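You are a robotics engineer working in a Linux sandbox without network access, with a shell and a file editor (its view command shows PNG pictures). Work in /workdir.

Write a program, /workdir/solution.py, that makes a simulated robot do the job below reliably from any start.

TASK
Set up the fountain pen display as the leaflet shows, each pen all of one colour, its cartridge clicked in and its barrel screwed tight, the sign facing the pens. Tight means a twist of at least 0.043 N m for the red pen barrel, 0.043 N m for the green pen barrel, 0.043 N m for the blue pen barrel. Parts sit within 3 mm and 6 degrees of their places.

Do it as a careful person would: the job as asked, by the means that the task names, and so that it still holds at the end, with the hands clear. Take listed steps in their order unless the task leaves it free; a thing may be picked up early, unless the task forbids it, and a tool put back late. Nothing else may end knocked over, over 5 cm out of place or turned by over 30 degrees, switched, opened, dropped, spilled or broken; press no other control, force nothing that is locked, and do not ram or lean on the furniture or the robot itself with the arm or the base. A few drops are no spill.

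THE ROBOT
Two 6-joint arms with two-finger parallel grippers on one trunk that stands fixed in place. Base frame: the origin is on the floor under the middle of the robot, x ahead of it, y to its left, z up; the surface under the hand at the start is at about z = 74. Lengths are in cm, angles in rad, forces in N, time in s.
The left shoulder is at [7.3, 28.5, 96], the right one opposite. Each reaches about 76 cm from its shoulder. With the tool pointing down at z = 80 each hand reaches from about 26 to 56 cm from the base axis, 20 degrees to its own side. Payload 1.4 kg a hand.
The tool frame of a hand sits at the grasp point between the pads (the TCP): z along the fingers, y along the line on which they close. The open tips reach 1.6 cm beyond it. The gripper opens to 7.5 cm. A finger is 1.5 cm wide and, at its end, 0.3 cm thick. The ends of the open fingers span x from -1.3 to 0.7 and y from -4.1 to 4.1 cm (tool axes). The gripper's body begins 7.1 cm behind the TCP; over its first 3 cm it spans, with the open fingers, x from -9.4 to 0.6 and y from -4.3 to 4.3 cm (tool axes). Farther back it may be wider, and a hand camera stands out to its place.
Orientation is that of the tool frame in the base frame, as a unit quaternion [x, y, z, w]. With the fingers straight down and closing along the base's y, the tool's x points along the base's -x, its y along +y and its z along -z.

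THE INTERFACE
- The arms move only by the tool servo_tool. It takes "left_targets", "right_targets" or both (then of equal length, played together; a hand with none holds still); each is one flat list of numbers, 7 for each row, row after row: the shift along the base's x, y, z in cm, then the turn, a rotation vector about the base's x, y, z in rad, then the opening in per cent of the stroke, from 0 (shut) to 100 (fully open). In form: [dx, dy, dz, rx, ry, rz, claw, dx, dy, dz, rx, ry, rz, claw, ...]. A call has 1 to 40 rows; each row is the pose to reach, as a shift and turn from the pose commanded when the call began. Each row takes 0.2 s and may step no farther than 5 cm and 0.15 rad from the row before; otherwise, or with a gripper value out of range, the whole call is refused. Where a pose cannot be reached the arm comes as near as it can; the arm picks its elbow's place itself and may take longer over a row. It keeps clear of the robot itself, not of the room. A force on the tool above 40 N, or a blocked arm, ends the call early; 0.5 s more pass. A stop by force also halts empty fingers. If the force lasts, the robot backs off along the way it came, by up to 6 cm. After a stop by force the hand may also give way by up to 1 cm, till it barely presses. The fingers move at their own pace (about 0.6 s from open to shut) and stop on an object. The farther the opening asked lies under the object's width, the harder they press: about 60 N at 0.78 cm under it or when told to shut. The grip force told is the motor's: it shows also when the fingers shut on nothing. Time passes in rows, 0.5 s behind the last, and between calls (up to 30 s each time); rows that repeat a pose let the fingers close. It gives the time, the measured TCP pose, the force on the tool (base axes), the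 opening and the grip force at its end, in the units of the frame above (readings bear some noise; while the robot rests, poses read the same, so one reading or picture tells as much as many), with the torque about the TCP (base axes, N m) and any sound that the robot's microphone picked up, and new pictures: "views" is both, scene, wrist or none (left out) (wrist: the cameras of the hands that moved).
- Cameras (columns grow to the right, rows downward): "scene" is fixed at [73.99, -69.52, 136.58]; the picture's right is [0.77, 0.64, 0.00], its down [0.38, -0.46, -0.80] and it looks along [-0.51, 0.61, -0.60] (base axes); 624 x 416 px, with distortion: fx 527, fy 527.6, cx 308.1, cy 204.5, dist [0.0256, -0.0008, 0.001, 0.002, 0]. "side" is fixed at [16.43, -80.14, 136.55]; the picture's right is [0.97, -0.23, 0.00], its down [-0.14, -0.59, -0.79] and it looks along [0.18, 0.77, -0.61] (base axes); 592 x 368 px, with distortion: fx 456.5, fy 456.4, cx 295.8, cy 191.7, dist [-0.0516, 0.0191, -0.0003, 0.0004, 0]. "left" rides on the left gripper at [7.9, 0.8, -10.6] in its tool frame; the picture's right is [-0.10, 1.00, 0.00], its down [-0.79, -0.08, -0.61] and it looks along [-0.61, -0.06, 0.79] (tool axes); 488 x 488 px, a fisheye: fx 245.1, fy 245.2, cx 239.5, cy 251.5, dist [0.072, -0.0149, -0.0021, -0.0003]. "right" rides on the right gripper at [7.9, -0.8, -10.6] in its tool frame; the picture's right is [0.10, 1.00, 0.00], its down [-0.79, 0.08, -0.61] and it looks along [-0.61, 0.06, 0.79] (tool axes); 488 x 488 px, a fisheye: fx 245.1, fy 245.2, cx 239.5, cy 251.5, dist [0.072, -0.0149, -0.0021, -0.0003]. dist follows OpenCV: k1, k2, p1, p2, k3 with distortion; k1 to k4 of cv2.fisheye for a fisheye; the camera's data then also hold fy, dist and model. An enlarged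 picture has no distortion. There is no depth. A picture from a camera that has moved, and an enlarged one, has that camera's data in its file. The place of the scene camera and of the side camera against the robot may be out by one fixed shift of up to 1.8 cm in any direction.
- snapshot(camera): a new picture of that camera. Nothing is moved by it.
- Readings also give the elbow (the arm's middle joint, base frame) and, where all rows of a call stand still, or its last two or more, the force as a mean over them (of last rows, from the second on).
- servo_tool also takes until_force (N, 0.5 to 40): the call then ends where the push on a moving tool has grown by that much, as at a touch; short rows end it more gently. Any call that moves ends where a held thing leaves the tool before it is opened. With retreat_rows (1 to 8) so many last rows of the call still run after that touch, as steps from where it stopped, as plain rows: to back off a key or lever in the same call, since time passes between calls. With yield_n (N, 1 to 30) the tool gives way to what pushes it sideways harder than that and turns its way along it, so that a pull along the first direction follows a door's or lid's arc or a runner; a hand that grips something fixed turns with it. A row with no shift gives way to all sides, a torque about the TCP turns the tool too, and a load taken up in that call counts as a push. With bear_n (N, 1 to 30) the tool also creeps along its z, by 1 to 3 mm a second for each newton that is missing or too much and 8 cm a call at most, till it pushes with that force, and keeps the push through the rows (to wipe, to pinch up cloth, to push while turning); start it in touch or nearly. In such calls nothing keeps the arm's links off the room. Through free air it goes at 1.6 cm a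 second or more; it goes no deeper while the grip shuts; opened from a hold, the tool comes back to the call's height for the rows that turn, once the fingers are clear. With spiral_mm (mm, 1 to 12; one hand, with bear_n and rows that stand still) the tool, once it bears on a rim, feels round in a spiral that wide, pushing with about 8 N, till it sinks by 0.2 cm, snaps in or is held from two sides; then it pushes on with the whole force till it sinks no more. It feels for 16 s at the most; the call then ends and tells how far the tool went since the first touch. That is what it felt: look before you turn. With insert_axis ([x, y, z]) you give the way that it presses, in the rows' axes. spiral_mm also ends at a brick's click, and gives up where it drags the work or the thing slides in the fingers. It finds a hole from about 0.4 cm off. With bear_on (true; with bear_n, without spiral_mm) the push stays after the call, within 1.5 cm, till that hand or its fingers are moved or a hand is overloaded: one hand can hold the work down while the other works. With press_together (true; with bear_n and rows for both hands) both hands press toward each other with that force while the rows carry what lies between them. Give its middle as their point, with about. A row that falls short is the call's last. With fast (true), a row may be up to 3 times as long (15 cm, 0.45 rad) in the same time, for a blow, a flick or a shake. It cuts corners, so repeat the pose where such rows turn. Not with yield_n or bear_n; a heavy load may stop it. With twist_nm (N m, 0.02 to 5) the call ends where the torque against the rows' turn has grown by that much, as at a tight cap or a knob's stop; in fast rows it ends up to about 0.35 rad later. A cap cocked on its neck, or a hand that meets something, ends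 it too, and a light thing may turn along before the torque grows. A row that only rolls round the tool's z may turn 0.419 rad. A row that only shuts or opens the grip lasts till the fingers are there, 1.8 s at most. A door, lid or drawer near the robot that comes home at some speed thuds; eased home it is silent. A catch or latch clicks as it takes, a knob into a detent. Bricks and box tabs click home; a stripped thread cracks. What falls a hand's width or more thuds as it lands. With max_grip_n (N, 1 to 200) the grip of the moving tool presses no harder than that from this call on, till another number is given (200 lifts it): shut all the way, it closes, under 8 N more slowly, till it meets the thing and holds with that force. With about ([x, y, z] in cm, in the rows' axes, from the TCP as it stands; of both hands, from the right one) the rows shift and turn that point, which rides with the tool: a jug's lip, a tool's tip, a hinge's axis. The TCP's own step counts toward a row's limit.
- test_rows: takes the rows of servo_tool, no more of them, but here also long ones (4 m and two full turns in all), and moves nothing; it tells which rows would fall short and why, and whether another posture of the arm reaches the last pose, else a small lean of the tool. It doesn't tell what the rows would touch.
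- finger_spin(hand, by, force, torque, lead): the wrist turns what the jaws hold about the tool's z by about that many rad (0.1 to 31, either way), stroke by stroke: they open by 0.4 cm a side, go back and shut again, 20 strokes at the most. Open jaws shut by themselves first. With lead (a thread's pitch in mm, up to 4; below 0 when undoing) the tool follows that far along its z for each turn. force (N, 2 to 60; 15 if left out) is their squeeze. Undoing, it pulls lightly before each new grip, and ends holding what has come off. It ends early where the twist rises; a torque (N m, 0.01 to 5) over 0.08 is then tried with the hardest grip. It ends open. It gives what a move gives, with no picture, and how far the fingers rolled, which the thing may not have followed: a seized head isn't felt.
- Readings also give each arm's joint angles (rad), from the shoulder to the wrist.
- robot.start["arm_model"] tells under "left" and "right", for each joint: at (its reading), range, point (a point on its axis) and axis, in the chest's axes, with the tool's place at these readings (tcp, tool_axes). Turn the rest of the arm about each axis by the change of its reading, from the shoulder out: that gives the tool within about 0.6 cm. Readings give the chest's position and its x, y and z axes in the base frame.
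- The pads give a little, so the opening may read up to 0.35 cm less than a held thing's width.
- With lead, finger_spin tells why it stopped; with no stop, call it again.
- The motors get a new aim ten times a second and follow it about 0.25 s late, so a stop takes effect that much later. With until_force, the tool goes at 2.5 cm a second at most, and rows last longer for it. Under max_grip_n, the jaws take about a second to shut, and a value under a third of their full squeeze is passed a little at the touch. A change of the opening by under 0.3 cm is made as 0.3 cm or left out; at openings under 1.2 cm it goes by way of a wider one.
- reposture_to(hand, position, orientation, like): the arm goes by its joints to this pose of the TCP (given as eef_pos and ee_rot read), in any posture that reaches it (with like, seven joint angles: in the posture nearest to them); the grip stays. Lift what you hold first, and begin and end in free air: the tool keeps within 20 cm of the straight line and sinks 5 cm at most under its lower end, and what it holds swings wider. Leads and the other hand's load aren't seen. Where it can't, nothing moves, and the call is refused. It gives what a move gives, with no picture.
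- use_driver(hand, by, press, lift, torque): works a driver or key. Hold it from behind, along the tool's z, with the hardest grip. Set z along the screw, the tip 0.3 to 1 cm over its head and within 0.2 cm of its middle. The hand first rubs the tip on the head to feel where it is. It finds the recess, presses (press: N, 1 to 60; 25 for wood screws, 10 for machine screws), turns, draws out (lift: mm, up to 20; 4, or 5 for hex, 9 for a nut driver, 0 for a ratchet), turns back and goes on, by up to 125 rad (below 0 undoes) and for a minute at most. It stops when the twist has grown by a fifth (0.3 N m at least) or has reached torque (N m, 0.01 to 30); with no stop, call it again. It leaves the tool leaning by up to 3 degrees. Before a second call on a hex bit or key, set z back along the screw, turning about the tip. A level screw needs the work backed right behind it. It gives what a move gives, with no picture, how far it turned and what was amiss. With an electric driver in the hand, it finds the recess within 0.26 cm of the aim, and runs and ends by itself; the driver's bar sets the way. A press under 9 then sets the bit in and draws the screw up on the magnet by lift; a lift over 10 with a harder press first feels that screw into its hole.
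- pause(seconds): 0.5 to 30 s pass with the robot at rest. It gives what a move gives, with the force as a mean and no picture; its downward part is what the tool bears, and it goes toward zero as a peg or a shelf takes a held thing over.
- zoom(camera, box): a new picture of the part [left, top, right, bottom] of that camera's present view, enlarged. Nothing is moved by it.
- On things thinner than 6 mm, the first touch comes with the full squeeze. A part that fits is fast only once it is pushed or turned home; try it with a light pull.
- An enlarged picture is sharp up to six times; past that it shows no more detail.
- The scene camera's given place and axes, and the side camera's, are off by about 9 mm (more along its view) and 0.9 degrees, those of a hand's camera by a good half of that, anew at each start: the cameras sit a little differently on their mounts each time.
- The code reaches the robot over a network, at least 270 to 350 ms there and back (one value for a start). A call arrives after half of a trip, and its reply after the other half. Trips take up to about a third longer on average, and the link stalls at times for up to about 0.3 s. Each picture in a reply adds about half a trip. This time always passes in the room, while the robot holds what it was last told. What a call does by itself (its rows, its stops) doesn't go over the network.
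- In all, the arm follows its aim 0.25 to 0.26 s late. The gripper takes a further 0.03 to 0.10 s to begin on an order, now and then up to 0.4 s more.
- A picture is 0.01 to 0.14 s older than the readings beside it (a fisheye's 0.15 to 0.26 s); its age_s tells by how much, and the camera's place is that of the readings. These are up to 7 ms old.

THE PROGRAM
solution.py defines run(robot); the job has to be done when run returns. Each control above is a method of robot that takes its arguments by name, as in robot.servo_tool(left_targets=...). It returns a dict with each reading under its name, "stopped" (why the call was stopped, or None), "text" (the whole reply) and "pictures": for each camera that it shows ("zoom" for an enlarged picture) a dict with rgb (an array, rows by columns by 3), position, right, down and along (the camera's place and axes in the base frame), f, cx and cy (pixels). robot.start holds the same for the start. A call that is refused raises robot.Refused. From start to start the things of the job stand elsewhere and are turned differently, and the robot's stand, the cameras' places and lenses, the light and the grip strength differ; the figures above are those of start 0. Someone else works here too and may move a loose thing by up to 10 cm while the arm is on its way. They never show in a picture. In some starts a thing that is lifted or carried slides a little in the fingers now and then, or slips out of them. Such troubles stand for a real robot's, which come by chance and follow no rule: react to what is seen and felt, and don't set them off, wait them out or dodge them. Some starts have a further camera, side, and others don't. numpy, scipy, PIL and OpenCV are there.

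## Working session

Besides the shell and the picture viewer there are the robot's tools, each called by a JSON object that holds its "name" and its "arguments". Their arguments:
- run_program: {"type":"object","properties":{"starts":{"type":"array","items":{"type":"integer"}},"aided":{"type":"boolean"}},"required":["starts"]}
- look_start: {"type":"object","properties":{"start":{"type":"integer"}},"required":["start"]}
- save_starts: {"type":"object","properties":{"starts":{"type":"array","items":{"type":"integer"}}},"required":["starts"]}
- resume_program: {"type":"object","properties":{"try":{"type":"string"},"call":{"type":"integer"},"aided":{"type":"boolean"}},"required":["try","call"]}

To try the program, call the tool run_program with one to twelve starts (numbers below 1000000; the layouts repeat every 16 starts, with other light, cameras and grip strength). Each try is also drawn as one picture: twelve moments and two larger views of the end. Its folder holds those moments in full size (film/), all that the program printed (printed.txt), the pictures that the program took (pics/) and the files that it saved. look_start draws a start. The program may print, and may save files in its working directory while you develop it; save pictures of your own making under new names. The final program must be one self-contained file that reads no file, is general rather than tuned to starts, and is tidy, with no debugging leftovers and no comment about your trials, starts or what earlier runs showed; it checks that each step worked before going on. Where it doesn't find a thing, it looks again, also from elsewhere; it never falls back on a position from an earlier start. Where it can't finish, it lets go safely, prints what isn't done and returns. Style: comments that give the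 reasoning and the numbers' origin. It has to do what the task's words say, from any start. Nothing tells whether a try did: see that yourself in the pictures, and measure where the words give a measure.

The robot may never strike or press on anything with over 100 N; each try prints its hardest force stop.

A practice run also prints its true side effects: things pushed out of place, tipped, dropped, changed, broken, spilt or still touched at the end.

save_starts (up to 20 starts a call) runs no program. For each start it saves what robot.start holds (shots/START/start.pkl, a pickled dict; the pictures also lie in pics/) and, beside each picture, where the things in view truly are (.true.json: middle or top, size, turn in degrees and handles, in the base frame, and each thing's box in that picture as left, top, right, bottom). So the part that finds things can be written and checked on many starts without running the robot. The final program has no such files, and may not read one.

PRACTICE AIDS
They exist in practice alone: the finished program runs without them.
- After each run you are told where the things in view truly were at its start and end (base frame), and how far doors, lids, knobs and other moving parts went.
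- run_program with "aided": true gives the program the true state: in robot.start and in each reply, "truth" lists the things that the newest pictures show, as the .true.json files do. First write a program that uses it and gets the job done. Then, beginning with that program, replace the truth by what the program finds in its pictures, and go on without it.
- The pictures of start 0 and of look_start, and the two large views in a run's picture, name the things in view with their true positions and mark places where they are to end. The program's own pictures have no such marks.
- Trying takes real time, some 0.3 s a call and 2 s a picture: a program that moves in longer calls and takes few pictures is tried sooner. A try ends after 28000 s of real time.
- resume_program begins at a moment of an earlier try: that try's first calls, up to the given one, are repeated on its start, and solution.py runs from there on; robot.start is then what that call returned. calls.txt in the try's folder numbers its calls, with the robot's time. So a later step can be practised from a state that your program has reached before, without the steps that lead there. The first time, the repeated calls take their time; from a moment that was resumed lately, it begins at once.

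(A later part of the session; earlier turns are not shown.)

```bash
cd /workdir; cat src/0*.py 2>/dev/null; cat src/10_geom.py src/20_kin.py src/30_vision.py
```

```text
import itertools
import math

import cv2
import numpy as np
from scipy.sparse.csgraph import dijkstra
from scipy.spatial.transform import Rotation

# ----------------------------------------------------------------------------------------------
# Geometry. Lengths in cm; a pose is a 4 x 4 matrix that maps a thing's own frame into another.
# ----------------------------------------------------------------------------------------------

EX, EY, EZ = np.eye(3)
DEG = math.pi / 180


def unit(v):
    v = np.asarray(v, float)
    return v / np.maximum(np.linalg.norm(v, axis=-1, keepdims=True), 1e-12)


def norm(v):
    return float(np.linalg.norm(v))


def wrap(angle, period=2 * math.pi):
    return (angle + period / 2) % period - period / 2


def rot(v):
    return cv2.Rodrigues(np.asarray(v, float))[0]


def rotvec(R):
    half = 0.5 * np.array([R[2, 1] - R[1, 2], R[0, 2] - R[2, 0], R[1, 0] - R[0, 1]])
    sine, cosine = norm(half), (R[0, 0] + R[1, 1] + R[2, 2] - 1) / 2
    if cosine < -0.9:
        return Rotation.from_matrix(R[:3, :3]).as_rotvec()
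    return half * (math.atan2(sine, cosine) / sine if sine > 1e-9 else 1.0)


def pose(R=None, p=(0, 0, 0)):
    T = np.eye(4)
    if R is not None:
        T[:3, :3] = R
    T[:3, 3] = p
    return T


def shift(x=0.0, y=0.0, z=0.0):
    return pose(None, (x, y, z))


def spin(axis, angle):
    """A turn about the x, y or z axis (0, 1, 2) as a pose; a stack of them for many angles."""
    T = np.zeros(np.shape(angle) + (4, 4))
    i, j = (axis + 1) % 3, (axis + 2) % 3
    T[..., axis, axis] = T[..., 3, 3] = 1
    T[..., i, i] = T[..., j, j] = np.cos(angle)
    T[..., j, i] = np.sin(angle)
    T[..., i, j] = -T[..., j, i]
    return T


def upright(x, y, z, yaw):
    return shift(x, y, z) @ spin(2, yaw)


inv = np.linalg.inv


def apply(T, points):
    moved = np.asarray(points, float) @ np.swapaxes(T[..., :3, :3], -1, -2)
    return moved + (T[:3, 3] if T.ndim == 2 else T[..., None, :3, 3])


def yaw_of(T):
    return math.atan2(T[1, 0], T[0, 0])


def lean_of(T):
    """Angle between a pose's z and the vertical."""
    return math.acos(np.clip(T[2, 2], -1, 1))


def swing(a, b):
    """The shortest rotation that takes direction a to direction b."""
    axis = np.cross(a, b)
    return rot(unit(axis) * math.atan2(norm(axis), np.dot(a, b)))


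def nudge(T, step):
    """T shifted by step[:3] and turned by step[3:], both along its own axes."""
    return T @ pose(rot(step[3:]), step[:3])


def gap_between(A, B):
    """The step that nudges pose A onto pose B."""
    D = inv(A) @ B
    return np.r_[D[:3, 3], rotvec(D)]


def blend(A, B, part):
    return nudge(A, gap_between(A, B) * part)


def box_corners(low, high):
    return np.array(list(itertools.product(*zip(low, high))), float)



def variances(*sigmas):
    return np.diag(np.square(sigmas))


def turned_spread(R, spread):
    """The covariance of a step, carried over into other axes."""
    both = np.kron(np.eye(2), R[:3, :3])
    return both @ spread @ both.T


class Boxes:
    """Many boxes at once, each given as (pose, low corner, high corner)."""

    def __init__(self, boxes):
        self.into = inv(np.array([T @ shift(*np.add(low, high) / 2) for T, low, high in boxes]))
        self.half = np.array([np.subtract(high, low) / 2 for _, low, high in boxes])

    def distance(self, points):
        """From each point to the nearest box; negative inside one."""
        flat = points.reshape(-1, 3).astype(np.float32)
        best = np.full(len(flat), np.inf, np.float32)
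        for into, half in zip(self.into.astype(np.float32), self.half.astype(np.float32)):
            x, y, z = np.abs(into[:3, :3] @ flat.T + into[:3, 3:]) - half[:, None]
            outside = np.sqrt(np.maximum(x, 0) ** 2 + np.maximum(y, 0) ** 2 + np.maximum(z, 0) ** 2)
            best = np.minimum(best, np.where(outside > 0, outside, np.maximum(np.maximum(x, y), z)))
        return best.reshape(points.shape[:-1])

    def hide(self, points, eye, margin):
        """Which points cannot be seen from the eye for a box in the way."""
        a = apply(self.into, points)
        way = apply(self.into, eye[None]) - a
        way[np.abs(way) < 1e-9] = 1e-9
        size = (self.half + margin)[:, None]
        near, far = (-size - a) / way, (size - a) / way
        enter, leave = np.minimum(near, far).max(axis=2), np.maximum(near, far).min(axis=2)
        return ((enter < leave) & (leave > 0) & (enter < 1)).any(axis=0)


# ----------------------------------------------------------------------------------------------
# Kinematics. Joint angles are (yaw, shoulder, elbow, pitch, side, roll), the same way round for
# both arms. Every function takes one set of angles or poses, or a stack of them.
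# ----------------------------------------------------------------------------------------------


class Chain:
    """One arm's links, measured off the robot's own arm model."""

    JOINTS = [0, 1, 3, 4, 5, 6]  # the model's third joint is a dummy
    AXES = [2, 1, 1, 1, 0, 2]

    def __init__(self, start, side):
        model = start["arm_model"][side]
        at, ends, point, axis = (np.array(model[k], float)[self.JOINTS] for k in ("at", "range", "point", "axis"))
        self.sign = np.array([axis[0, 2], 1, 1, 1, axis[0, 2], axis[0, 2]])
        self.zero = np.array([0, 0, 0, 0, math.pi / 2, 0])
        self.low, self.high = np.sort((ends.T - self.zero) * self.sign, axis=0)
        q = (at - self.zero) * self.sign
        ahead = np.array([math.cos(q[0]), math.sin(q[0]), 0])
        wrist = point[4] + axis[4] * np.dot(point[5] - point[4], axis[4])
        fore = point[3] - point[2]
        self.base = pose(Rotation.from_matrix(np.array(start["chest axes"]).T).as_matrix(),
                         start["chest position"]) @ shift(*point[0, :2], point[1, 2])
        self.bend = math.atan2(fore @ ahead, fore[2]) - q[1] - q[2]
        self.out, self.upper, self.fore = (point[1] - point[0]) @ ahead, norm(point[2] - point[1]), norm(fore)
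        self.neck = norm(wrist - point[3])
        self.tool = np.array(model["tool_axes"]) @ (np.array(model["tcp"]) - wrist)
        self.links = [np.eye(4), shift(x=self.out), shift(z=self.upper),
                      shift(self.fore * math.sin(self.bend), 0, self.fore * math.cos(self.bend)),
                      shift(z=self.neck), np.eye(4)]

    def frames(self, q):
        """The pose of each joint, and last that of the tool."""
        q, T, out = np.asarray(q, float), self.base, []
        for k, (link, axis) in enumerate(zip(self.links, self.AXES)):
            T = T @ link @ spin(axis, q[..., k])
            out.append(T)
        return out + [T @ shift(*self.tool)]

    def fk(self, q):
        return self.frames(q)[-1]

    def ik(self, T, error=0.0):
        """The angles (elbow up) for tool poses, and their least distance from a limit, in rad.

        The limits hold for the motors, whose angles are less than the links' by `error`.
        """
        T = inv(self.base) @ T
        wrist = T[..., :3, 3] - T[..., :3, :3] @ self.tool
        yaw = np.arctan2(wrist[..., 1], wrist[..., 0])
        M = spin(2, -yaw) @ T
        side = -np.arcsin(np.clip(M[..., 1, 2], -1, 1))
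        pitch = np.arctan2(M[..., 0, 2], M[..., 2, 2]) % (2 * math.pi)
        roll = np.arctan2(M[..., 1, 0], M[..., 1, 1])
        r = np.hypot(wrist[..., 0], wrist[..., 1]) - self.out - self.neck * np.sin(pitch)
        z = wrist[..., 2] - self.neck * np.cos(pitch)
        cosine = (r * r + z * z - self.upper ** 2 - self.fore ** 2) / (2 * self.upper * self.fore)
        fold = np.arccos(np.clip(cosine, -1, 1))
        shoulder = np.arctan2(r, z) - np.arctan2(self.fore * np.sin(fold), self.upper + self.fore * np.cos(fold))
        elbow = fold - self.bend
        q = np.stack([yaw, shoulder, elbow, pitch - shoulder - elbow, side, roll], -1)
        room = np.minimum(q - error - self.low, self.high - q + error).min(axis=-1)
        # A straight elbow is a limit too: near it the arm has no control along its length.
        straight = np.minimum(fold, (q - error)[..., 2] + self.bend)
        return q, np.minimum(room, np.where(cosine > 1, 1 - cosine, 0.5 * straight) - 0.12)

    def jacobian(self, q, point):
        """Motion of a point that rides on the tool (cm), and the tool's turn, for each joint."""
        frames = self.frames(q)
        axes = np.array([T[:3, axis] for T, axis in zip(frames, self.AXES)])
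        return np.vstack([np.cross(axes, point - np.array([T[:3, 3] for T in frames[:6]])).T, axes.T])


# ----------------------------------------------------------------------------------------------
# Pictures, and fitting a known outline to one.
# ----------------------------------------------------------------------------------------------

# Typical tints as (log R/G, log B/G), with the picture balanced so that the table has its own.
TINTS = {"table": (-0.27, -0.21), "white": (0.0, 0.0), "wood": (0.2, -0.42),
         "red": (0.8, 0.0), "green": (-0.68, -0.56), "blue": (-0.35, 0.55)}
SHADES = list(TINTS) + ["dark", "unseen"]


class View:
    """One picture with its lens. `told` is the camera's pose as the robot reports it."""

    def __init__(self, picture):
        self.rgb = np.asarray(picture["rgb"], np.float32)
        self.size = np.array(self.rgb.shape[1::-1])
        axes = np.array([picture["right"], picture["down"], picture["along"]], float).T
        self.told = pose(Rotation.from_matrix(axes).as_matrix(), picture["position"])
        self.f = np.array([picture["f"], picture.get("fy", picture["f"])], float)
        self.centre = np.array([picture["cx"], picture["cy"]], float)
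        self.dist = None if picture.get("dist") is None else np.asarray(picture["dist"], float)
        self.fisheye = picture.get("model") == "fisheye"
        self.hidden = np.zeros(self.rgb.shape[:2], np.uint8)
        self._blurred = {}

    def pixels(self, points):
        """Points in the camera's frame -> pixels."""
        P = np.asarray(points, float)
        if self.fisheye:
            r = np.maximum(np.hypot(P[..., 0], P[..., 1]), 1e-9)
            t = np.minimum(np.arctan2(r, P[..., 2]), 1.5)
            k1, k2, k3, k4 = self.dist[:4]
            t2 = t * t
            bent = t * (1 + t2 * (k1 + t2 * (k2 + t2 * (k3 + t2 * k4))))
            return P[..., :2] * (bent / r)[..., None] * self.f + self.centre
        u = P[..., :2] / np.maximum(P[..., 2:], 0.05)
        if self.dist is not None:
            k1, k2, p1, p2 = self.dist[:4]
            x, y = u[..., 0], u[..., 1]
            r2 = np.minimum(x * x + y * y, 2.0)
            s = 1 + k1 * r2 + k2 * r2 * r2
            u = np.stack([x * s + 2 * p1 * x * y + p2 * (r2 + 2 * x * x),
                          y * s + p1 * (r2 + 2 * y * y) + 2 * p2 * x * y], -1)
        return u * self.f + self.centre

    def blurred(self, sigma):
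        if sigma not in self._blurred:
            self._blurred[sigma] = cv2.GaussianBlur(self.rgb, (0, 0), sigma)
        return self._blurred[sigma]

    def sample(self, uv, sigma=0.7):
        uv = np.asarray(uv, np.float32)
        grid = uv.reshape(len(uv), -1, 2)
        found = cv2.remap(self.blurred(sigma), grid[..., 0], grid[..., 1], cv2.INTER_LINEAR,
                          borderMode=cv2.BORDER_REPLICATE)
        return found.reshape(uv.shape[:-1] + (3,))

    def shows(self, uv):
        """Which pixels lie in the picture and are not behind the robot."""
        inside = np.all((uv > 2) & (uv < self.size - 3), axis=-1)
        if self.fisheye:
            inside &= np.linalg.norm(uv - self.centre, axis=-1) < 0.6 * self.size[0]
        at = np.clip(uv, 0, self.size - 1).astype(int)
        return inside & (self.hidden[at[..., 1], at[..., 0]] == 0)

    def hide(self, solids, margin):
        """Mark what convex solids (corner lists in the camera's frame) cover, plus a margin."""
        for corners in solids:
            corners = corners[corners[:, 2] > 0.5]
            if len(corners) < 3:
                continue
            hull = cv2.convexHull(np.clip(self.pixels(corners), -9999, 9999).astype(np.int32))
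            cv2.fillConvexPoly(self.hidden, hull, 1)
            rim = margin * self.f[0] / np.linalg.norm(corners, axis=1).mean()
            cv2.polylines(self.hidden, [hull], True, 1, int(min(2 * rim + 2, 200)))

    def shades(self, uv, table):
        """The index in SHADES of what each pixel shows, given the table's colour in this camera."""
        rgb = self.sample(uv)
        level = np.log(rgb + 8) - np.log(table + 8)
        tint = level[..., ::2] - level[..., 1:2] + TINTS["table"]
        found = np.argmin([np.square(tint - typical).sum(axis=-1) for typical in TINTS.values()], axis=0)
        found[rgb.max(axis=-1) < 0.27 * table.max()] = SHADES.index("dark")
        found[~self.shows(uv)] = SHADES.index("unseen")
        return found


# How the colour changes when an edge is crossed outward; ANY accepts every change.
ANY = np.zeros(3)
LIGHTER = unit([1, 1, 1])
LEAVING = {"red": unit([-2, 1, 1]), "green": unit([1, -2, 1]), "blue": unit([1, 1, -2])}


def edge_rows(points, along, outward, change, weight=1.0):
    """An outline is an array with one row per sample: place, tangent, outward, change, weight."""
    rows = np.zeros((len(points), 13))
    rows[:, :3], rows[:, 3:6], rows[:, 6:9] = points, along, outward
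    rows[:, 9:12], rows[:, 12] = change, weight
    return rows


def line_edge(a, b, outward, change, step, weight=1.0):
    a, b = np.asarray(a, float), np.asarray(b, float)
    n = max(2, round(norm(b - a) / step))
    part = (np.arange(n) + 1) / (n + 1)
    return edge_rows(a + np.outer(part, b - a), unit(b - a), outward, change, weight)


def polygon_edge(corners, change, step, weight=1.0):
    corners = np.asarray(corners, float)
    return np.vstack([line_edge(a, b, unit((a + b) / 2 - corners.mean(axis=0)), change, step, weight)
                      for a, b in zip(corners, np.roll(corners, -1, axis=0))])


def circle_edge(centre, radius, change, n, weight=1.0, middle=0.0, span=2 * math.pi, outward=None):
    a = middle + span * ((np.arange(n) + 0.5) / n - 0.5)
    out = np.c_[np.cos(a), np.sin(a), np.zeros(n)]
    return edge_rows(np.asarray(centre, float) + radius * out, np.c_[-out[:, 1], out[:, 0], out[:, 2]],
                     out if outward is None else outward, change, weight)


def near_arc(eye, z, radius, outward, change, weight=1.0):
    """The part of a ring round the z axis that faces the eye."""
    return circle_edge((0, 0, z), radius, change, 9, weight, math.atan2(eye[1], eye[0]), 2.1, outward)


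def flanks(eye, low, high, change, step, weight=1.0):
    """The two sides of a cylinder or cone between rings (z, radius), as seen from the eye."""
    (z0, r0), (z1, r1) = low, high
    touch = (r0 + (r1 - r0) / (z1 - z0) * (eye[2] - z0)) / max(math.hypot(eye[0], eye[1]), 1e-6)
    if abs(touch) > 0.9:
        return np.zeros((0, 13))
    angles = math.atan2(eye[1], eye[0]) + math.acos(touch) * np.array([-1, 1])
    return np.vstack([line_edge(r0 * out + z0 * EZ, r1 * out + z1 * EZ, out, change, step, weight)
                      for out in np.c_[np.cos(angles), np.sin(angles), np.zeros(2)]])


def rectangle(x, y, z, half_x, half_y):
    return np.array([[x - half_x, y - half_y, z], [x + half_x, y - half_y, z],
                     [x + half_x, y + half_y, z], [x - half_x, y + half_y, z]])


def hexagon(x, y, z, across_flats):
    """Its flats face along x."""
    a = math.pi / 6 + np.arange(6) * math.pi / 3
    return np.c_[np.cos(a), np.sin(a), np.zeros(6)] * across_flats / math.sqrt(3) + (x, y, z)


def find_edges(view, uv, normal, change, reach):
    """Along each normal, the two likeliest edges: their offsets (pixels) and strengths."""
    step = 1.0 if reach <= 14 else 2.0 if reach <= 40 else 3.0
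    s = np.arange(-math.ceil(reach / step) - 2, math.ceil(reach / step) + 3) * step
    line = uv[:, None] + s[None, :, None] * normal[:, None]
    side = np.c_[-normal[:, 1], normal[:, 0]][:, None] * 1.3 * step
    profile = sum(view.sample(line + k * side, 0.7 * step) for k in (-1, 0, 1)) / 3
    signed = np.any(change != 0, axis=1)[:, None]

    def slope(values):
        g = values[:, 2:] - values[:, :-2]
        return np.where(signed, np.einsum("nsc,nc->ns", g, change), np.linalg.norm(g, axis=2))

    # Ratios of brightness rank the edges, as they stay the same in shadow. Plain differences
    # place them, as the lens blurs those evenly.
    ratio, plain = slope(np.log(profile + 14)), np.linalg.norm(profile[:, 2:] - profile[:, :-2], axis=2)
    rank = ratio[:, 1:-1]
    peak = (rank >= ratio[:, :-2]) & (rank > ratio[:, 2:]) & (rank > 0.04)
    score = np.where(peak, np.minimum(rank, 0.3) + 0.1 * rank, 0) * np.exp(-0.5 * (s[2:-2] / reach) ** 2)
    offsets, strengths, row = [], [], np.arange(len(uv))
    for _ in range(2):
        k = score.argmax(axis=1)
        strengths.append(np.where(score[row, k] > 0, rank[row, k], 0))
        score[row, k] = 0
        near = np.clip(k[:, None] + np.arange(3), 1, plain.shape[1] - 2)
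        j = near[row, np.take_along_axis(plain, near, 1).argmax(axis=1)]
        a, b, c = (plain[row, j + d] for d in (-1, 0, 1))
        offsets.append(s[j + 1] + step * np.clip(0.5 * (c - a) / np.maximum(2 * b - a - c, 1e-6), -1, 1))
    return np.array(offsets).T, np.array(strengths).T


class Fit:
    """What a picture tells of a pose: `rows @ (step from T) = rest`, each row good to about 1."""

    def __init__(self, T, rows=np.zeros((0, 6)), rest=None, agree=0.0, count=0, seen=0):
        self.T, self.rows, self.rest = T, rows, np.zeros(len(rows)) if rest is None else rest
        self.agree, self.count, self.seen = agree, count, seen

    @property
    def score(self):
        return self.count * self.agree ** 3


def pixel_slopes(view, T, points, normal):
    """How far each sample moves along its normal for a step of the pose."""
    P = apply(T, points)
    here = view.pixels(P)
    pull = np.stack([((view.pixels(P + 1e-3 * axis) - here) * normal).sum(axis=1) for axis in T[:3, :3].T], 1) / 1e-3
    return here, np.c_[pull, np.cross(points, pull)]


def fit_outline(view, outline, prior, spread, guess=None, reach_cm=None, hidden=None):
    """Move a thing's pose in the camera's frame till its outline lies on the picture's edges.

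    outline(eye) gives the edges seen from a point of the thing's frame. The pose is expected at
    `prior` with covariance `spread`. hidden(points, eye) tells which samples other things cover.
    """
    T = prior if guess is None else guess
    # A seventh unknown lets the whole outline swell, as blur and exposure make it do.
    stiffness = np.diag(np.r_[np.zeros(6), 1 / 0.4 ** 2])
    stiffness[:6, :6] = inv(spread + 1e-10 * np.eye(6))
    reach, swell = None, 0.0
    while True:
        eye = inv(T)[:3, 3]
        edges = outline(eye)
        P = apply(T, edges[:, :3])
        uv = view.pixels(P)
        seen = view.shows(uv) & (P[:, 2] > 1)
        if hidden is not None and seen.any():
            seen[seen] = ~hidden(edges[seen, :3], eye)
        if seen.sum() < 8:
            return Fit(T)
        edges, uv, per_cm = edges[seen], uv[seen], view.f[0] / np.median(np.linalg.norm(P[seen], axis=1))
        tangent, outward = (view.pixels(apply(T, edges[:, :3] + 0.01 * edges[:, k:k + 3])) - uv for k in (3, 6))
        normal = unit(np.c_[-tangent[:, 1], tangent[:, 0]])
        normal *= np.where((normal * outward).sum(axis=1) < 0, -1, 1)[:, None]
        finest = max(2.5, 0.05 * per_cm)
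        if reach is None:
            J = pixel_slopes(view, T, edges[:, :3], normal)[1]
            likely = 2.5 * math.sqrt(np.percentile(((J @ spread) * J).sum(axis=1), 80))
            reach = max(min(likely, (reach_cm or 1.2) * per_cm, 70), 1.6 * finest)
        offsets, strengths = find_edges(view, uv, normal, edges[:, 9:12], reach)
        strengths *= view.shows(uv[:, None] + offsets[..., None] * normal[:, None])
        row = np.arange(len(uv))
        for part in (0.5, 0.28, 0.18):
            scale = part * reach
            now, J = pixel_slopes(view, T, edges[:, :3], normal)
            J = np.c_[J, np.ones(len(J))]
            miss = offsets - ((now - uv) * normal).sum(axis=1)[:, None] - swell
            trust = np.minimum(strengths / 0.15, 1) / (1 + (miss / (1.5 * scale)) ** 2) ** 2
            best = trust.argmax(axis=1)
            miss, trust = miss[row, best], trust[row, best]
            # Neighbouring samples share their errors, so each counts for a quarter.
            w = 0.25 * trust * edges[:, 12] / scale ** 2
            info, pull = J.T @ (J * w[:, None]), J.T @ (w * miss)
            step = np.linalg.solve(info + stiffness, pull + stiffness @ np.r_[gap_between(T, prior), -swell])
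            T, swell = nudge(T, step[:6]), swell + step[6]
        if reach <= finest:
            break
        reach = max(finest, 0.55 * reach)
    good = (np.abs(miss) < 0.5 * finest) & (strengths[row, best] > 0)
    pull = pull - info @ step - stiffness[6] * swell
    share = info[:6, 6] / (info[6, 6] + stiffness[6, 6])
    sizes, axes = np.linalg.eigh(info[:6, :6] - np.outer(share, info[6, :6]))
    sizes, axes = np.sqrt(sizes[sizes > 1e-3]), axes[:, sizes > 1e-3]
    return Fit(T, axes.T * sizes[:, None], axes.T @ (pull[:6] - share * pull[6]) / sizes,
               float(np.average(good, weights=edges[:, 12])), int(good.sum()), len(good))
```

```bash
cd /workdir; cat src/35_belief.py src/40_things.py
```

```text
# ----------------------------------------------------------------------------------------------
# One Kalman filter holds everything that is uncertain: the errors of the joints, the cameras'
# places and the things' poses. So a picture of a known thing also corrects the arm that took it.
# ----------------------------------------------------------------------------------------------


class Node:
    """Six numbers in the filter: a pose, or an error for each joint."""

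    def __init__(self, value, at):
        self.value, self.at = value, slice(at, at + 6)

    def stepped(self, step):
        return nudge(self.value, step) if self.value.ndim == 2 else self.value + step


class Belief:
    # No outline or lens model is better than this (cm, rad).
    FLOOR = variances(0.012, 0.012, 0.012, 0.002, 0.002, 0.002)

    def __init__(self):
        self.nodes, self.P = [], np.zeros((0, 0))

    def add(self, value, spread):
        self.nodes.append(Node(value, len(self.P)))
        self.P = np.pad(self.P, (0, 6))
        self.reset(self.nodes[-1], value, spread)
        return self.nodes[-1]

    def reset(self, node, value, spread):
        node.value = value
        self.loosen(node, spread, 0.0)

    def loosen(self, node, spread, keep=1.0):
        """Add doubt, after keeping only a part of the old."""
        self.P[node.at] *= keep
        self.P[:, node.at] *= keep
        self.P[node.at, node.at] += spread

    def slopes(self, read, nodes):
        """The pose that read() gives, and how it steps with each number of the filter."""
        T, H = read(), np.zeros((6, len(self.P)))
        for node in set(nodes):
            value = node.value
            for k, step in enumerate(1e-5 * np.eye(6)):
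                node.value = node.stepped(step)
                H[:, node.at.start + k] = gap_between(T, read()) / 1e-5
                node.value = value
        return T, H

    def predict(self, read, nodes):
        T, H = self.slopes(read, nodes)
        return T, H @ self.P @ H.T

    def restate(self, node, read, nodes):
        """Let a node stand for the pose that read() gives, keeping what is known about it."""
        node.value, H = self.slopes(read, nodes)
        cross = H @ self.P
        self.P[node.at], self.P[:, node.at] = cross, cross.T
        self.P[node.at, node.at] = cross @ H.T

    def surprise(self, read, nodes, fit):
        """How far a fit lies from what is expected, in standard deviations."""
        T, spread = self.predict(read, nodes)
        miss = fit.rest - fit.rows @ gap_between(fit.T, T)
        return math.sqrt(miss @ np.linalg.solve(fit.rows @ (spread + self.FLOOR) @ fit.rows.T + np.eye(len(miss)), miss))

    def update(self, read, nodes, fit):
        noise = np.eye(len(fit.rows)) + fit.rows @ self.FLOOR @ fit.rows.T
        before, total = [node.value for node in self.nodes], np.zeros(len(self.P))
        # The first errors are several degrees, too much for one linear step.
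        for _ in range(4):
            T, H = self.slopes(read, nodes)
            H = fit.rows @ H
            gain = np.linalg.solve(H @ self.P @ H.T + noise, H @ self.P).T
            last, total = total, gain @ (fit.rest - fit.rows @ gap_between(fit.T, T) + H @ total)
            for node, value in zip(self.nodes, before):
                node.value = value
                node.value = node.stepped(total[node.at])
            if np.abs((total - last).reshape(-1, 6)[:, 3:]).max() < 0.01:
                break
        self.P -= gain @ H @ self.P
        self.P = (self.P + self.P.T) / 2


# ----------------------------------------------------------------------------------------------
# The things. Their sizes are measured off enlarged pictures. Each has its z up when it stands
# as it should, the boxes that it fills, its outline, and the patches by which it is searched for.
# ----------------------------------------------------------------------------------------------

TABLE = 74.0
COLOURS = ("red", "green", "blue")
HERE = np.eye(4)


class Thing:
    plane = 0.0      # height over the table at which its patches show
    patches = []     # (shade, weight, (x from, x to, y from, y to)) in a view from above
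    grain = 0.5      # cm for a pixel of that view
    yaws = np.arange(0, 180, 7.5) * DEG  # how the patches may be turned there
    turns = (0, math.pi)                 # and the thing against them
    reach = 1.8      # cm by which its outline may then be off
    marks = []       # (point, shades): where it must show one of these
    loose = True

    def __init__(self, name):
        self.name, self.node, self.parent, self.known = name, None, None, False

    def pose(self):
        return self.node.value if self.parent is None else self.parent.pose() @ self.node.value

    def nodes(self):
        return [self.node] + ([] if self.parent is None else self.parent.nodes())

    def placed_boxes(self):
        T = self.pose()
        return [(T @ local, low, high) for local, low, high in self.boxes]

    def corners(self):
        return np.vstack([apply(T, box_corners(low, high)) for T, low, high in self.placed_boxes()])

    def middle(self):
        return self.corners().mean(axis=0)

    def outline(self, eye):
        return self.edges

    def resting(self, x, y, yaw):
        """Its pose on the table, when its patches lie at this place."""
        return upright(x, y, TABLE - self.boxes[0][1][2], yaw)

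    def settled(self, T):
        """The pose on the table that is nearest to T."""
        return self.resting(T[0, 3], T[1, 3], yaw_of(T))

    def doubt(self, T, shift_cm, yaw):
        """The covariance of its pose while it rests on the table."""
        return variances(shift_cm, shift_cm, 0.02, 0.0015, 0.0015, yaw)


def spot(shade, half_x, half_y, rim):
    """Patches for a rectangle of one shade, with other shades around it."""
    ratio = half_x * half_y / ((half_x + rim) * (half_y + rim) - half_x * half_y)
    return [(shade, 1 + 0.6 * ratio, (-half_x, half_x, -half_y, half_y)),
            (shade, -0.6 * (1 + ratio), (-half_x - rim, half_x + rim, -half_y - rim, half_y + rim))]


class Stand(Thing):
    """Its frame lies in the middle of its top; the pens stand toward -y."""

    SOCKETS = {"red": (-9.2, -2.0), "green": (-3.4, -2.0), "blue": (2.4, -2.0)}
    SLOT, RECESS = (-3.4, 3.6), (8.85, -1.2)
    boxes = [(HERE, (-12.5, -5, -4), (12.5, 5, 0))]
    plane, patches = 2.5, spot("wood", 12.5, 5, 2.5)
    edges = np.vstack(
        [polygon_edge(rectangle(0, 0, 0, 12.5, 5), ANY, 0.6, 0.6),
         polygon_edge(rectangle(*SLOT, 0, 7.05, 0.23), LIGHTER, 0.6),
         polygon_edge(rectangle(*RECESS, 0, 2.05, 2.05), ANY, 0.4, 0.6)]
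        + [polygon_edge(hexagon(x, y, 0, 1.3), LIGHTER, 0.18) for x, y in SOCKETS.values()]
        + [circle_edge((x, y - 2, 0.01), 0.5, unit(to_wood), 12, 0.5) for (x, y), to_wood
           in zip(SOCKETS.values(), [(-0.3, 0.6, 0.1), (0.9, 0.1, 0.1), (0.75, 0.45, -0.5)])])


class NibHolder(Thing):
    """The block that the sign starts in."""

    SLOT = (0.0, 3.7)
    boxes = [(HERE, (-8.5, -6, -3.8), (8.5, 6, 0))]
    plane, patches, loose = 3.0, spot("white", 8.5, 6, 2.5), False
    marks = [((x, y, 0), ("white",)) for x in (-7, -2.6, 2.6, 7) for y in (-4.5, 0)]
    edges = np.vstack([polygon_edge(rectangle(0, 0, 0, 8.5, 6), ANY, 0.5)]
                      + [circle_edge((x, -2.5, 0), 0.75, LIGHTER, 20, 1.5) for x in (-5.2, 0, 5.2)])


class BarrelHolder(Thing):
    """The block that the cartridges (toward -y) and the barrels start in."""

    PLACES = (-5.2, 0.0, 5.2)
    boxes = [(HERE, (-8.5, -6, -2.6), (8.5, 6, 0))]
    plane, patches, loose = 2.2, spot("white", 8.5, 6, 2.5), False
    marks = [((x, 3, z), COLOURS) for x in PLACES for z in (1.5, 3, 4)]
    edges = polygon_edge(rectangle(0, 0, 0, 8.5, 6), ANY, 0.4)

    def outline(self, eye):
        posts = [flanks(eye - (x, 3, 0), (0.3, 0.8), (4.5, 0.8), ANY, 0.5, 0.3) + np.r_[x, 3, np.zeros(11)]
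                 for x in self.PLACES]
        return np.vstack([self.edges] + posts)


class Leaflet(Thing):
    """A board on an easel, only ever in the way. Its frame lies in its lower edge."""

    BOARD = spin(0, -30 * DEG)
    boxes = [(BOARD, (-21, 0, 0), (21, 0.6, 30)), (HERE, (-16, 7, 0), (16, 19, 10))]
    patches = [("table", 1.0, (-20, 20, -1.6, 0)), ("table", -1.0, (-20, 20, 0, 2.4))]
    yaws, turns, loose = np.arange(-135, -44, 3) * DEG, (0,), False
    edges = polygon_edge(apply(BOARD, [(-21, 0, 0.2), (21, 0, 0.2), (21, 0, 30), (-21, 0, 30)]), ANY, 1.0)

    def resting(self, x, y, yaw):
        return upright(x, y, TABLE, yaw)


class Rod(Thing):
    """A slim part of one colour, with its frame at its lower end."""

    grain, yaws, reach = 0.25, np.arange(0, 180, 15) * DEG, 0.5

    def __init__(self, colour):
        super().__init__(f"{colour} {self.kind}")
        self.colour, self.leaving = colour, LEAVING[colour]
        self.patches = spot(colour, (self.dyed[1] - self.dyed[0]) / 2, 0.85 * self.radius, 0.7)
        self.plane = 1.3 * self.radius
        self.marks = [((0, 0, z), (colour,)) for z in np.interp([0.15, 0.3, 0.45, 0.6], [0, 1], self.dyed)]

    def resting(self, x, y, yaw):
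        return upright(x, y, TABLE + self.radius, yaw) @ spin(1, math.pi / 2) @ shift(z=-np.mean(self.dyed))

    def settled(self, T):
        middle = apply(T, np.mean(self.dyed) * EZ)
        return pose(swing(T[:3, 2], unit(T[:3, 2] * (1, 1, 0))) @ T[:3, :3],
                    (middle[0], middle[1], TABLE + self.radius)) @ shift(z=-np.mean(self.dyed))

    def doubt(self, T, shift_cm, yaw):
        level = turned_spread(T.T, variances(shift_cm, shift_cm, 0.06, 0.015, 0.015, yaw))
        return level + variances(0, 0, 0, 0, 0, 0.3)


def post(radius, low, high):
    return HERE, (-radius, -radius, low), (radius, radius, high)


class Nib(Rod):
    """From its point up: nib and feed, the coloured hexagon, a steel collar, the threaded spigot."""

    kind, radius, length, dyed = "nib unit", 0.7, 5.8, (1.9, 4.6)
    FLATS, COLLAR, SPIGOT = 1.25, 4.9, 0.55
    boxes = [post(0.35, 0, 1.9), post(0.66, 1.9, 4.6), post(0.8, 4.6, COLLAR), post(SPIGOT, COLLAR, length)]

    def outline(self, eye):
        low, high = self.dyed
        ridges = hexagon(0, 0, 0, self.FLATS)
        facing = (ridges + np.roll(ridges, -1, axis=0)) / 2
        shown = facing @ eye > (self.FLATS / 2) ** 2
        parts = [flanks(eye, (self.COLLAR, self.SPIGOT), (self.length, self.SPIGOT), ANY, 0.15, 0.7),
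                 flanks(eye, (high, 0.8), (self.COLLAR, 0.8), ANY, 0.1, 0.5),
                 near_arc(eye, self.COLLAR, 0.8, EZ, ANY, 0.4), near_arc(eye, self.length, self.SPIGOT, EZ, ANY, 0.5)]
        for k, (ridge, after) in enumerate(zip(ridges, np.roll(ridges, -1, axis=0))):
            ends = ridge + (low + 0.2) * EZ, ridge + (high - 0.3) * EZ
            if shown[k] != shown[k - 1]:
                parts.append(line_edge(*ends, ridge, self.leaving, 0.13))
            elif shown[k]:
                parts.append(line_edge(*ends, ridge, ANY, 0.25, 0.25))
            if shown[k]:
                parts.append(line_edge(ridge + (low + 0.07) * EZ, after + (low + 0.07) * EZ, -EZ, self.leaving, 0.15))
        parts.append(near_arc(eye, high, 0.8 if eye[2] > high else 0.66, EZ, self.leaving))
        if eye[2] > self.length + 0.3 * math.hypot(eye[0], eye[1]):
            parts.append(circle_edge((0, 0, self.length), 0.37, LIGHTER, 16))
        return np.vstack(parts)


class Tube(Rod):
    """A round part: coloured, with a pale band."""

    def outline(self, eye):
        r, (below, above) = self.radius, self.band
        parts = [flanks(eye, low, high, self.leaving, self.length / 28) for low, high in self.sides]
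        parts += [near_arc(eye, below, r, EZ, self.leaving), near_arc(eye, above, r, -EZ, self.leaving),
                  near_arc(eye, *self.sides[0][0], -EZ, self.leaving)]
        z, top = self.sides[-1][1]
        if eye[2] > z:
            parts.append(near_arc(-eye, z, top, None, self.leaving, 0.5))
        return np.vstack(parts)


class Cartridge(Tube):
    kind, radius, length, dyed, band = "cartridge", 0.35, 3.8, (0, 3.8), (2.9, 3.2)
    sides = [((0.0, 0.35), (2.9, 0.35)), ((3.2, 0.35), (3.8, 0.35))]
    boxes = [post(radius, 0, length)]


class Barrel(Tube):
    kind, radius, length, dyed, band = "barrel", 0.8, 8.4, (0, 8.4), (5.8, 6.1)
    sides = [((0.0, 0.8), (5.8, 0.8)), ((6.1, 0.8), (7.0, 0.8)), ((7.0, 0.8), (8.2, 0.55))]
    boxes = [post(radius, 0, length)]


def box_edges(eye, low, high, step):
    """The edges of a box that show from the eye."""
    parts = []
    for axis in range(3):
        i, j = (axis + 1) % 3, (axis + 2) % 3
        for si, sj in itertools.product((-1, 1), repeat=2):
            a = np.array(low, float)
            a[i], a[j] = (high if si > 0 else low)[i], (high if sj > 0 else low)[j]
            if si * (eye[i] - a[i]) > 0 or sj * (eye[j] - a[j]) > 0:
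                b = a.copy()
                b[axis] = high[axis]
                parts.append(line_edge(a, b, unit(si * np.eye(3)[i] + sj * np.eye(3)[j]), ANY, step))
    return np.vstack(parts)


class Sign(Thing):
    """Its frame lies in its lower edge; the print faces -y."""

    LOW, HIGH = (-7, -0.2, 0), (7, 0.2, 7.5)
    boxes = [(HERE, LOW, HIGH)]

    def outline(self, eye):
        return box_edges(eye, self.LOW, self.HIGH, 0.35)


class Bottle(Thing):
    """Its frame lies in the middle of its base."""

    SHOULDER, CAP = 4.0, 1.3
    boxes = [post(2, 0, SHOULDER), post(CAP, SHOULDER, 5.6)]
    plane, grain, reach = 2.5, 0.4, 0.9
    yaws, turns = (0,), np.arange(0, 90, 22.5) * DEG
    patches = [("table", -1.0, (-2, 2, -2, 2)), ("table", 0.9, (-5.5, 5.5, -5.5, 5.5)), ("dark", 0.5, (-2, 2, -2, 2))]
    marks = [((x, y, 4.0), ("dark", "white", "blue")) for x in (-1.3, 1.3) for y in (-1.3, 1.3)]

    def outline(self, eye):
        return np.vstack([box_edges(eye, (-2, -2, 0), (2, 2, self.SHOULDER), 0.3),
                          circle_edge((0, 0, 5.6), self.CAP, ANY, 20, 0.6)])
```

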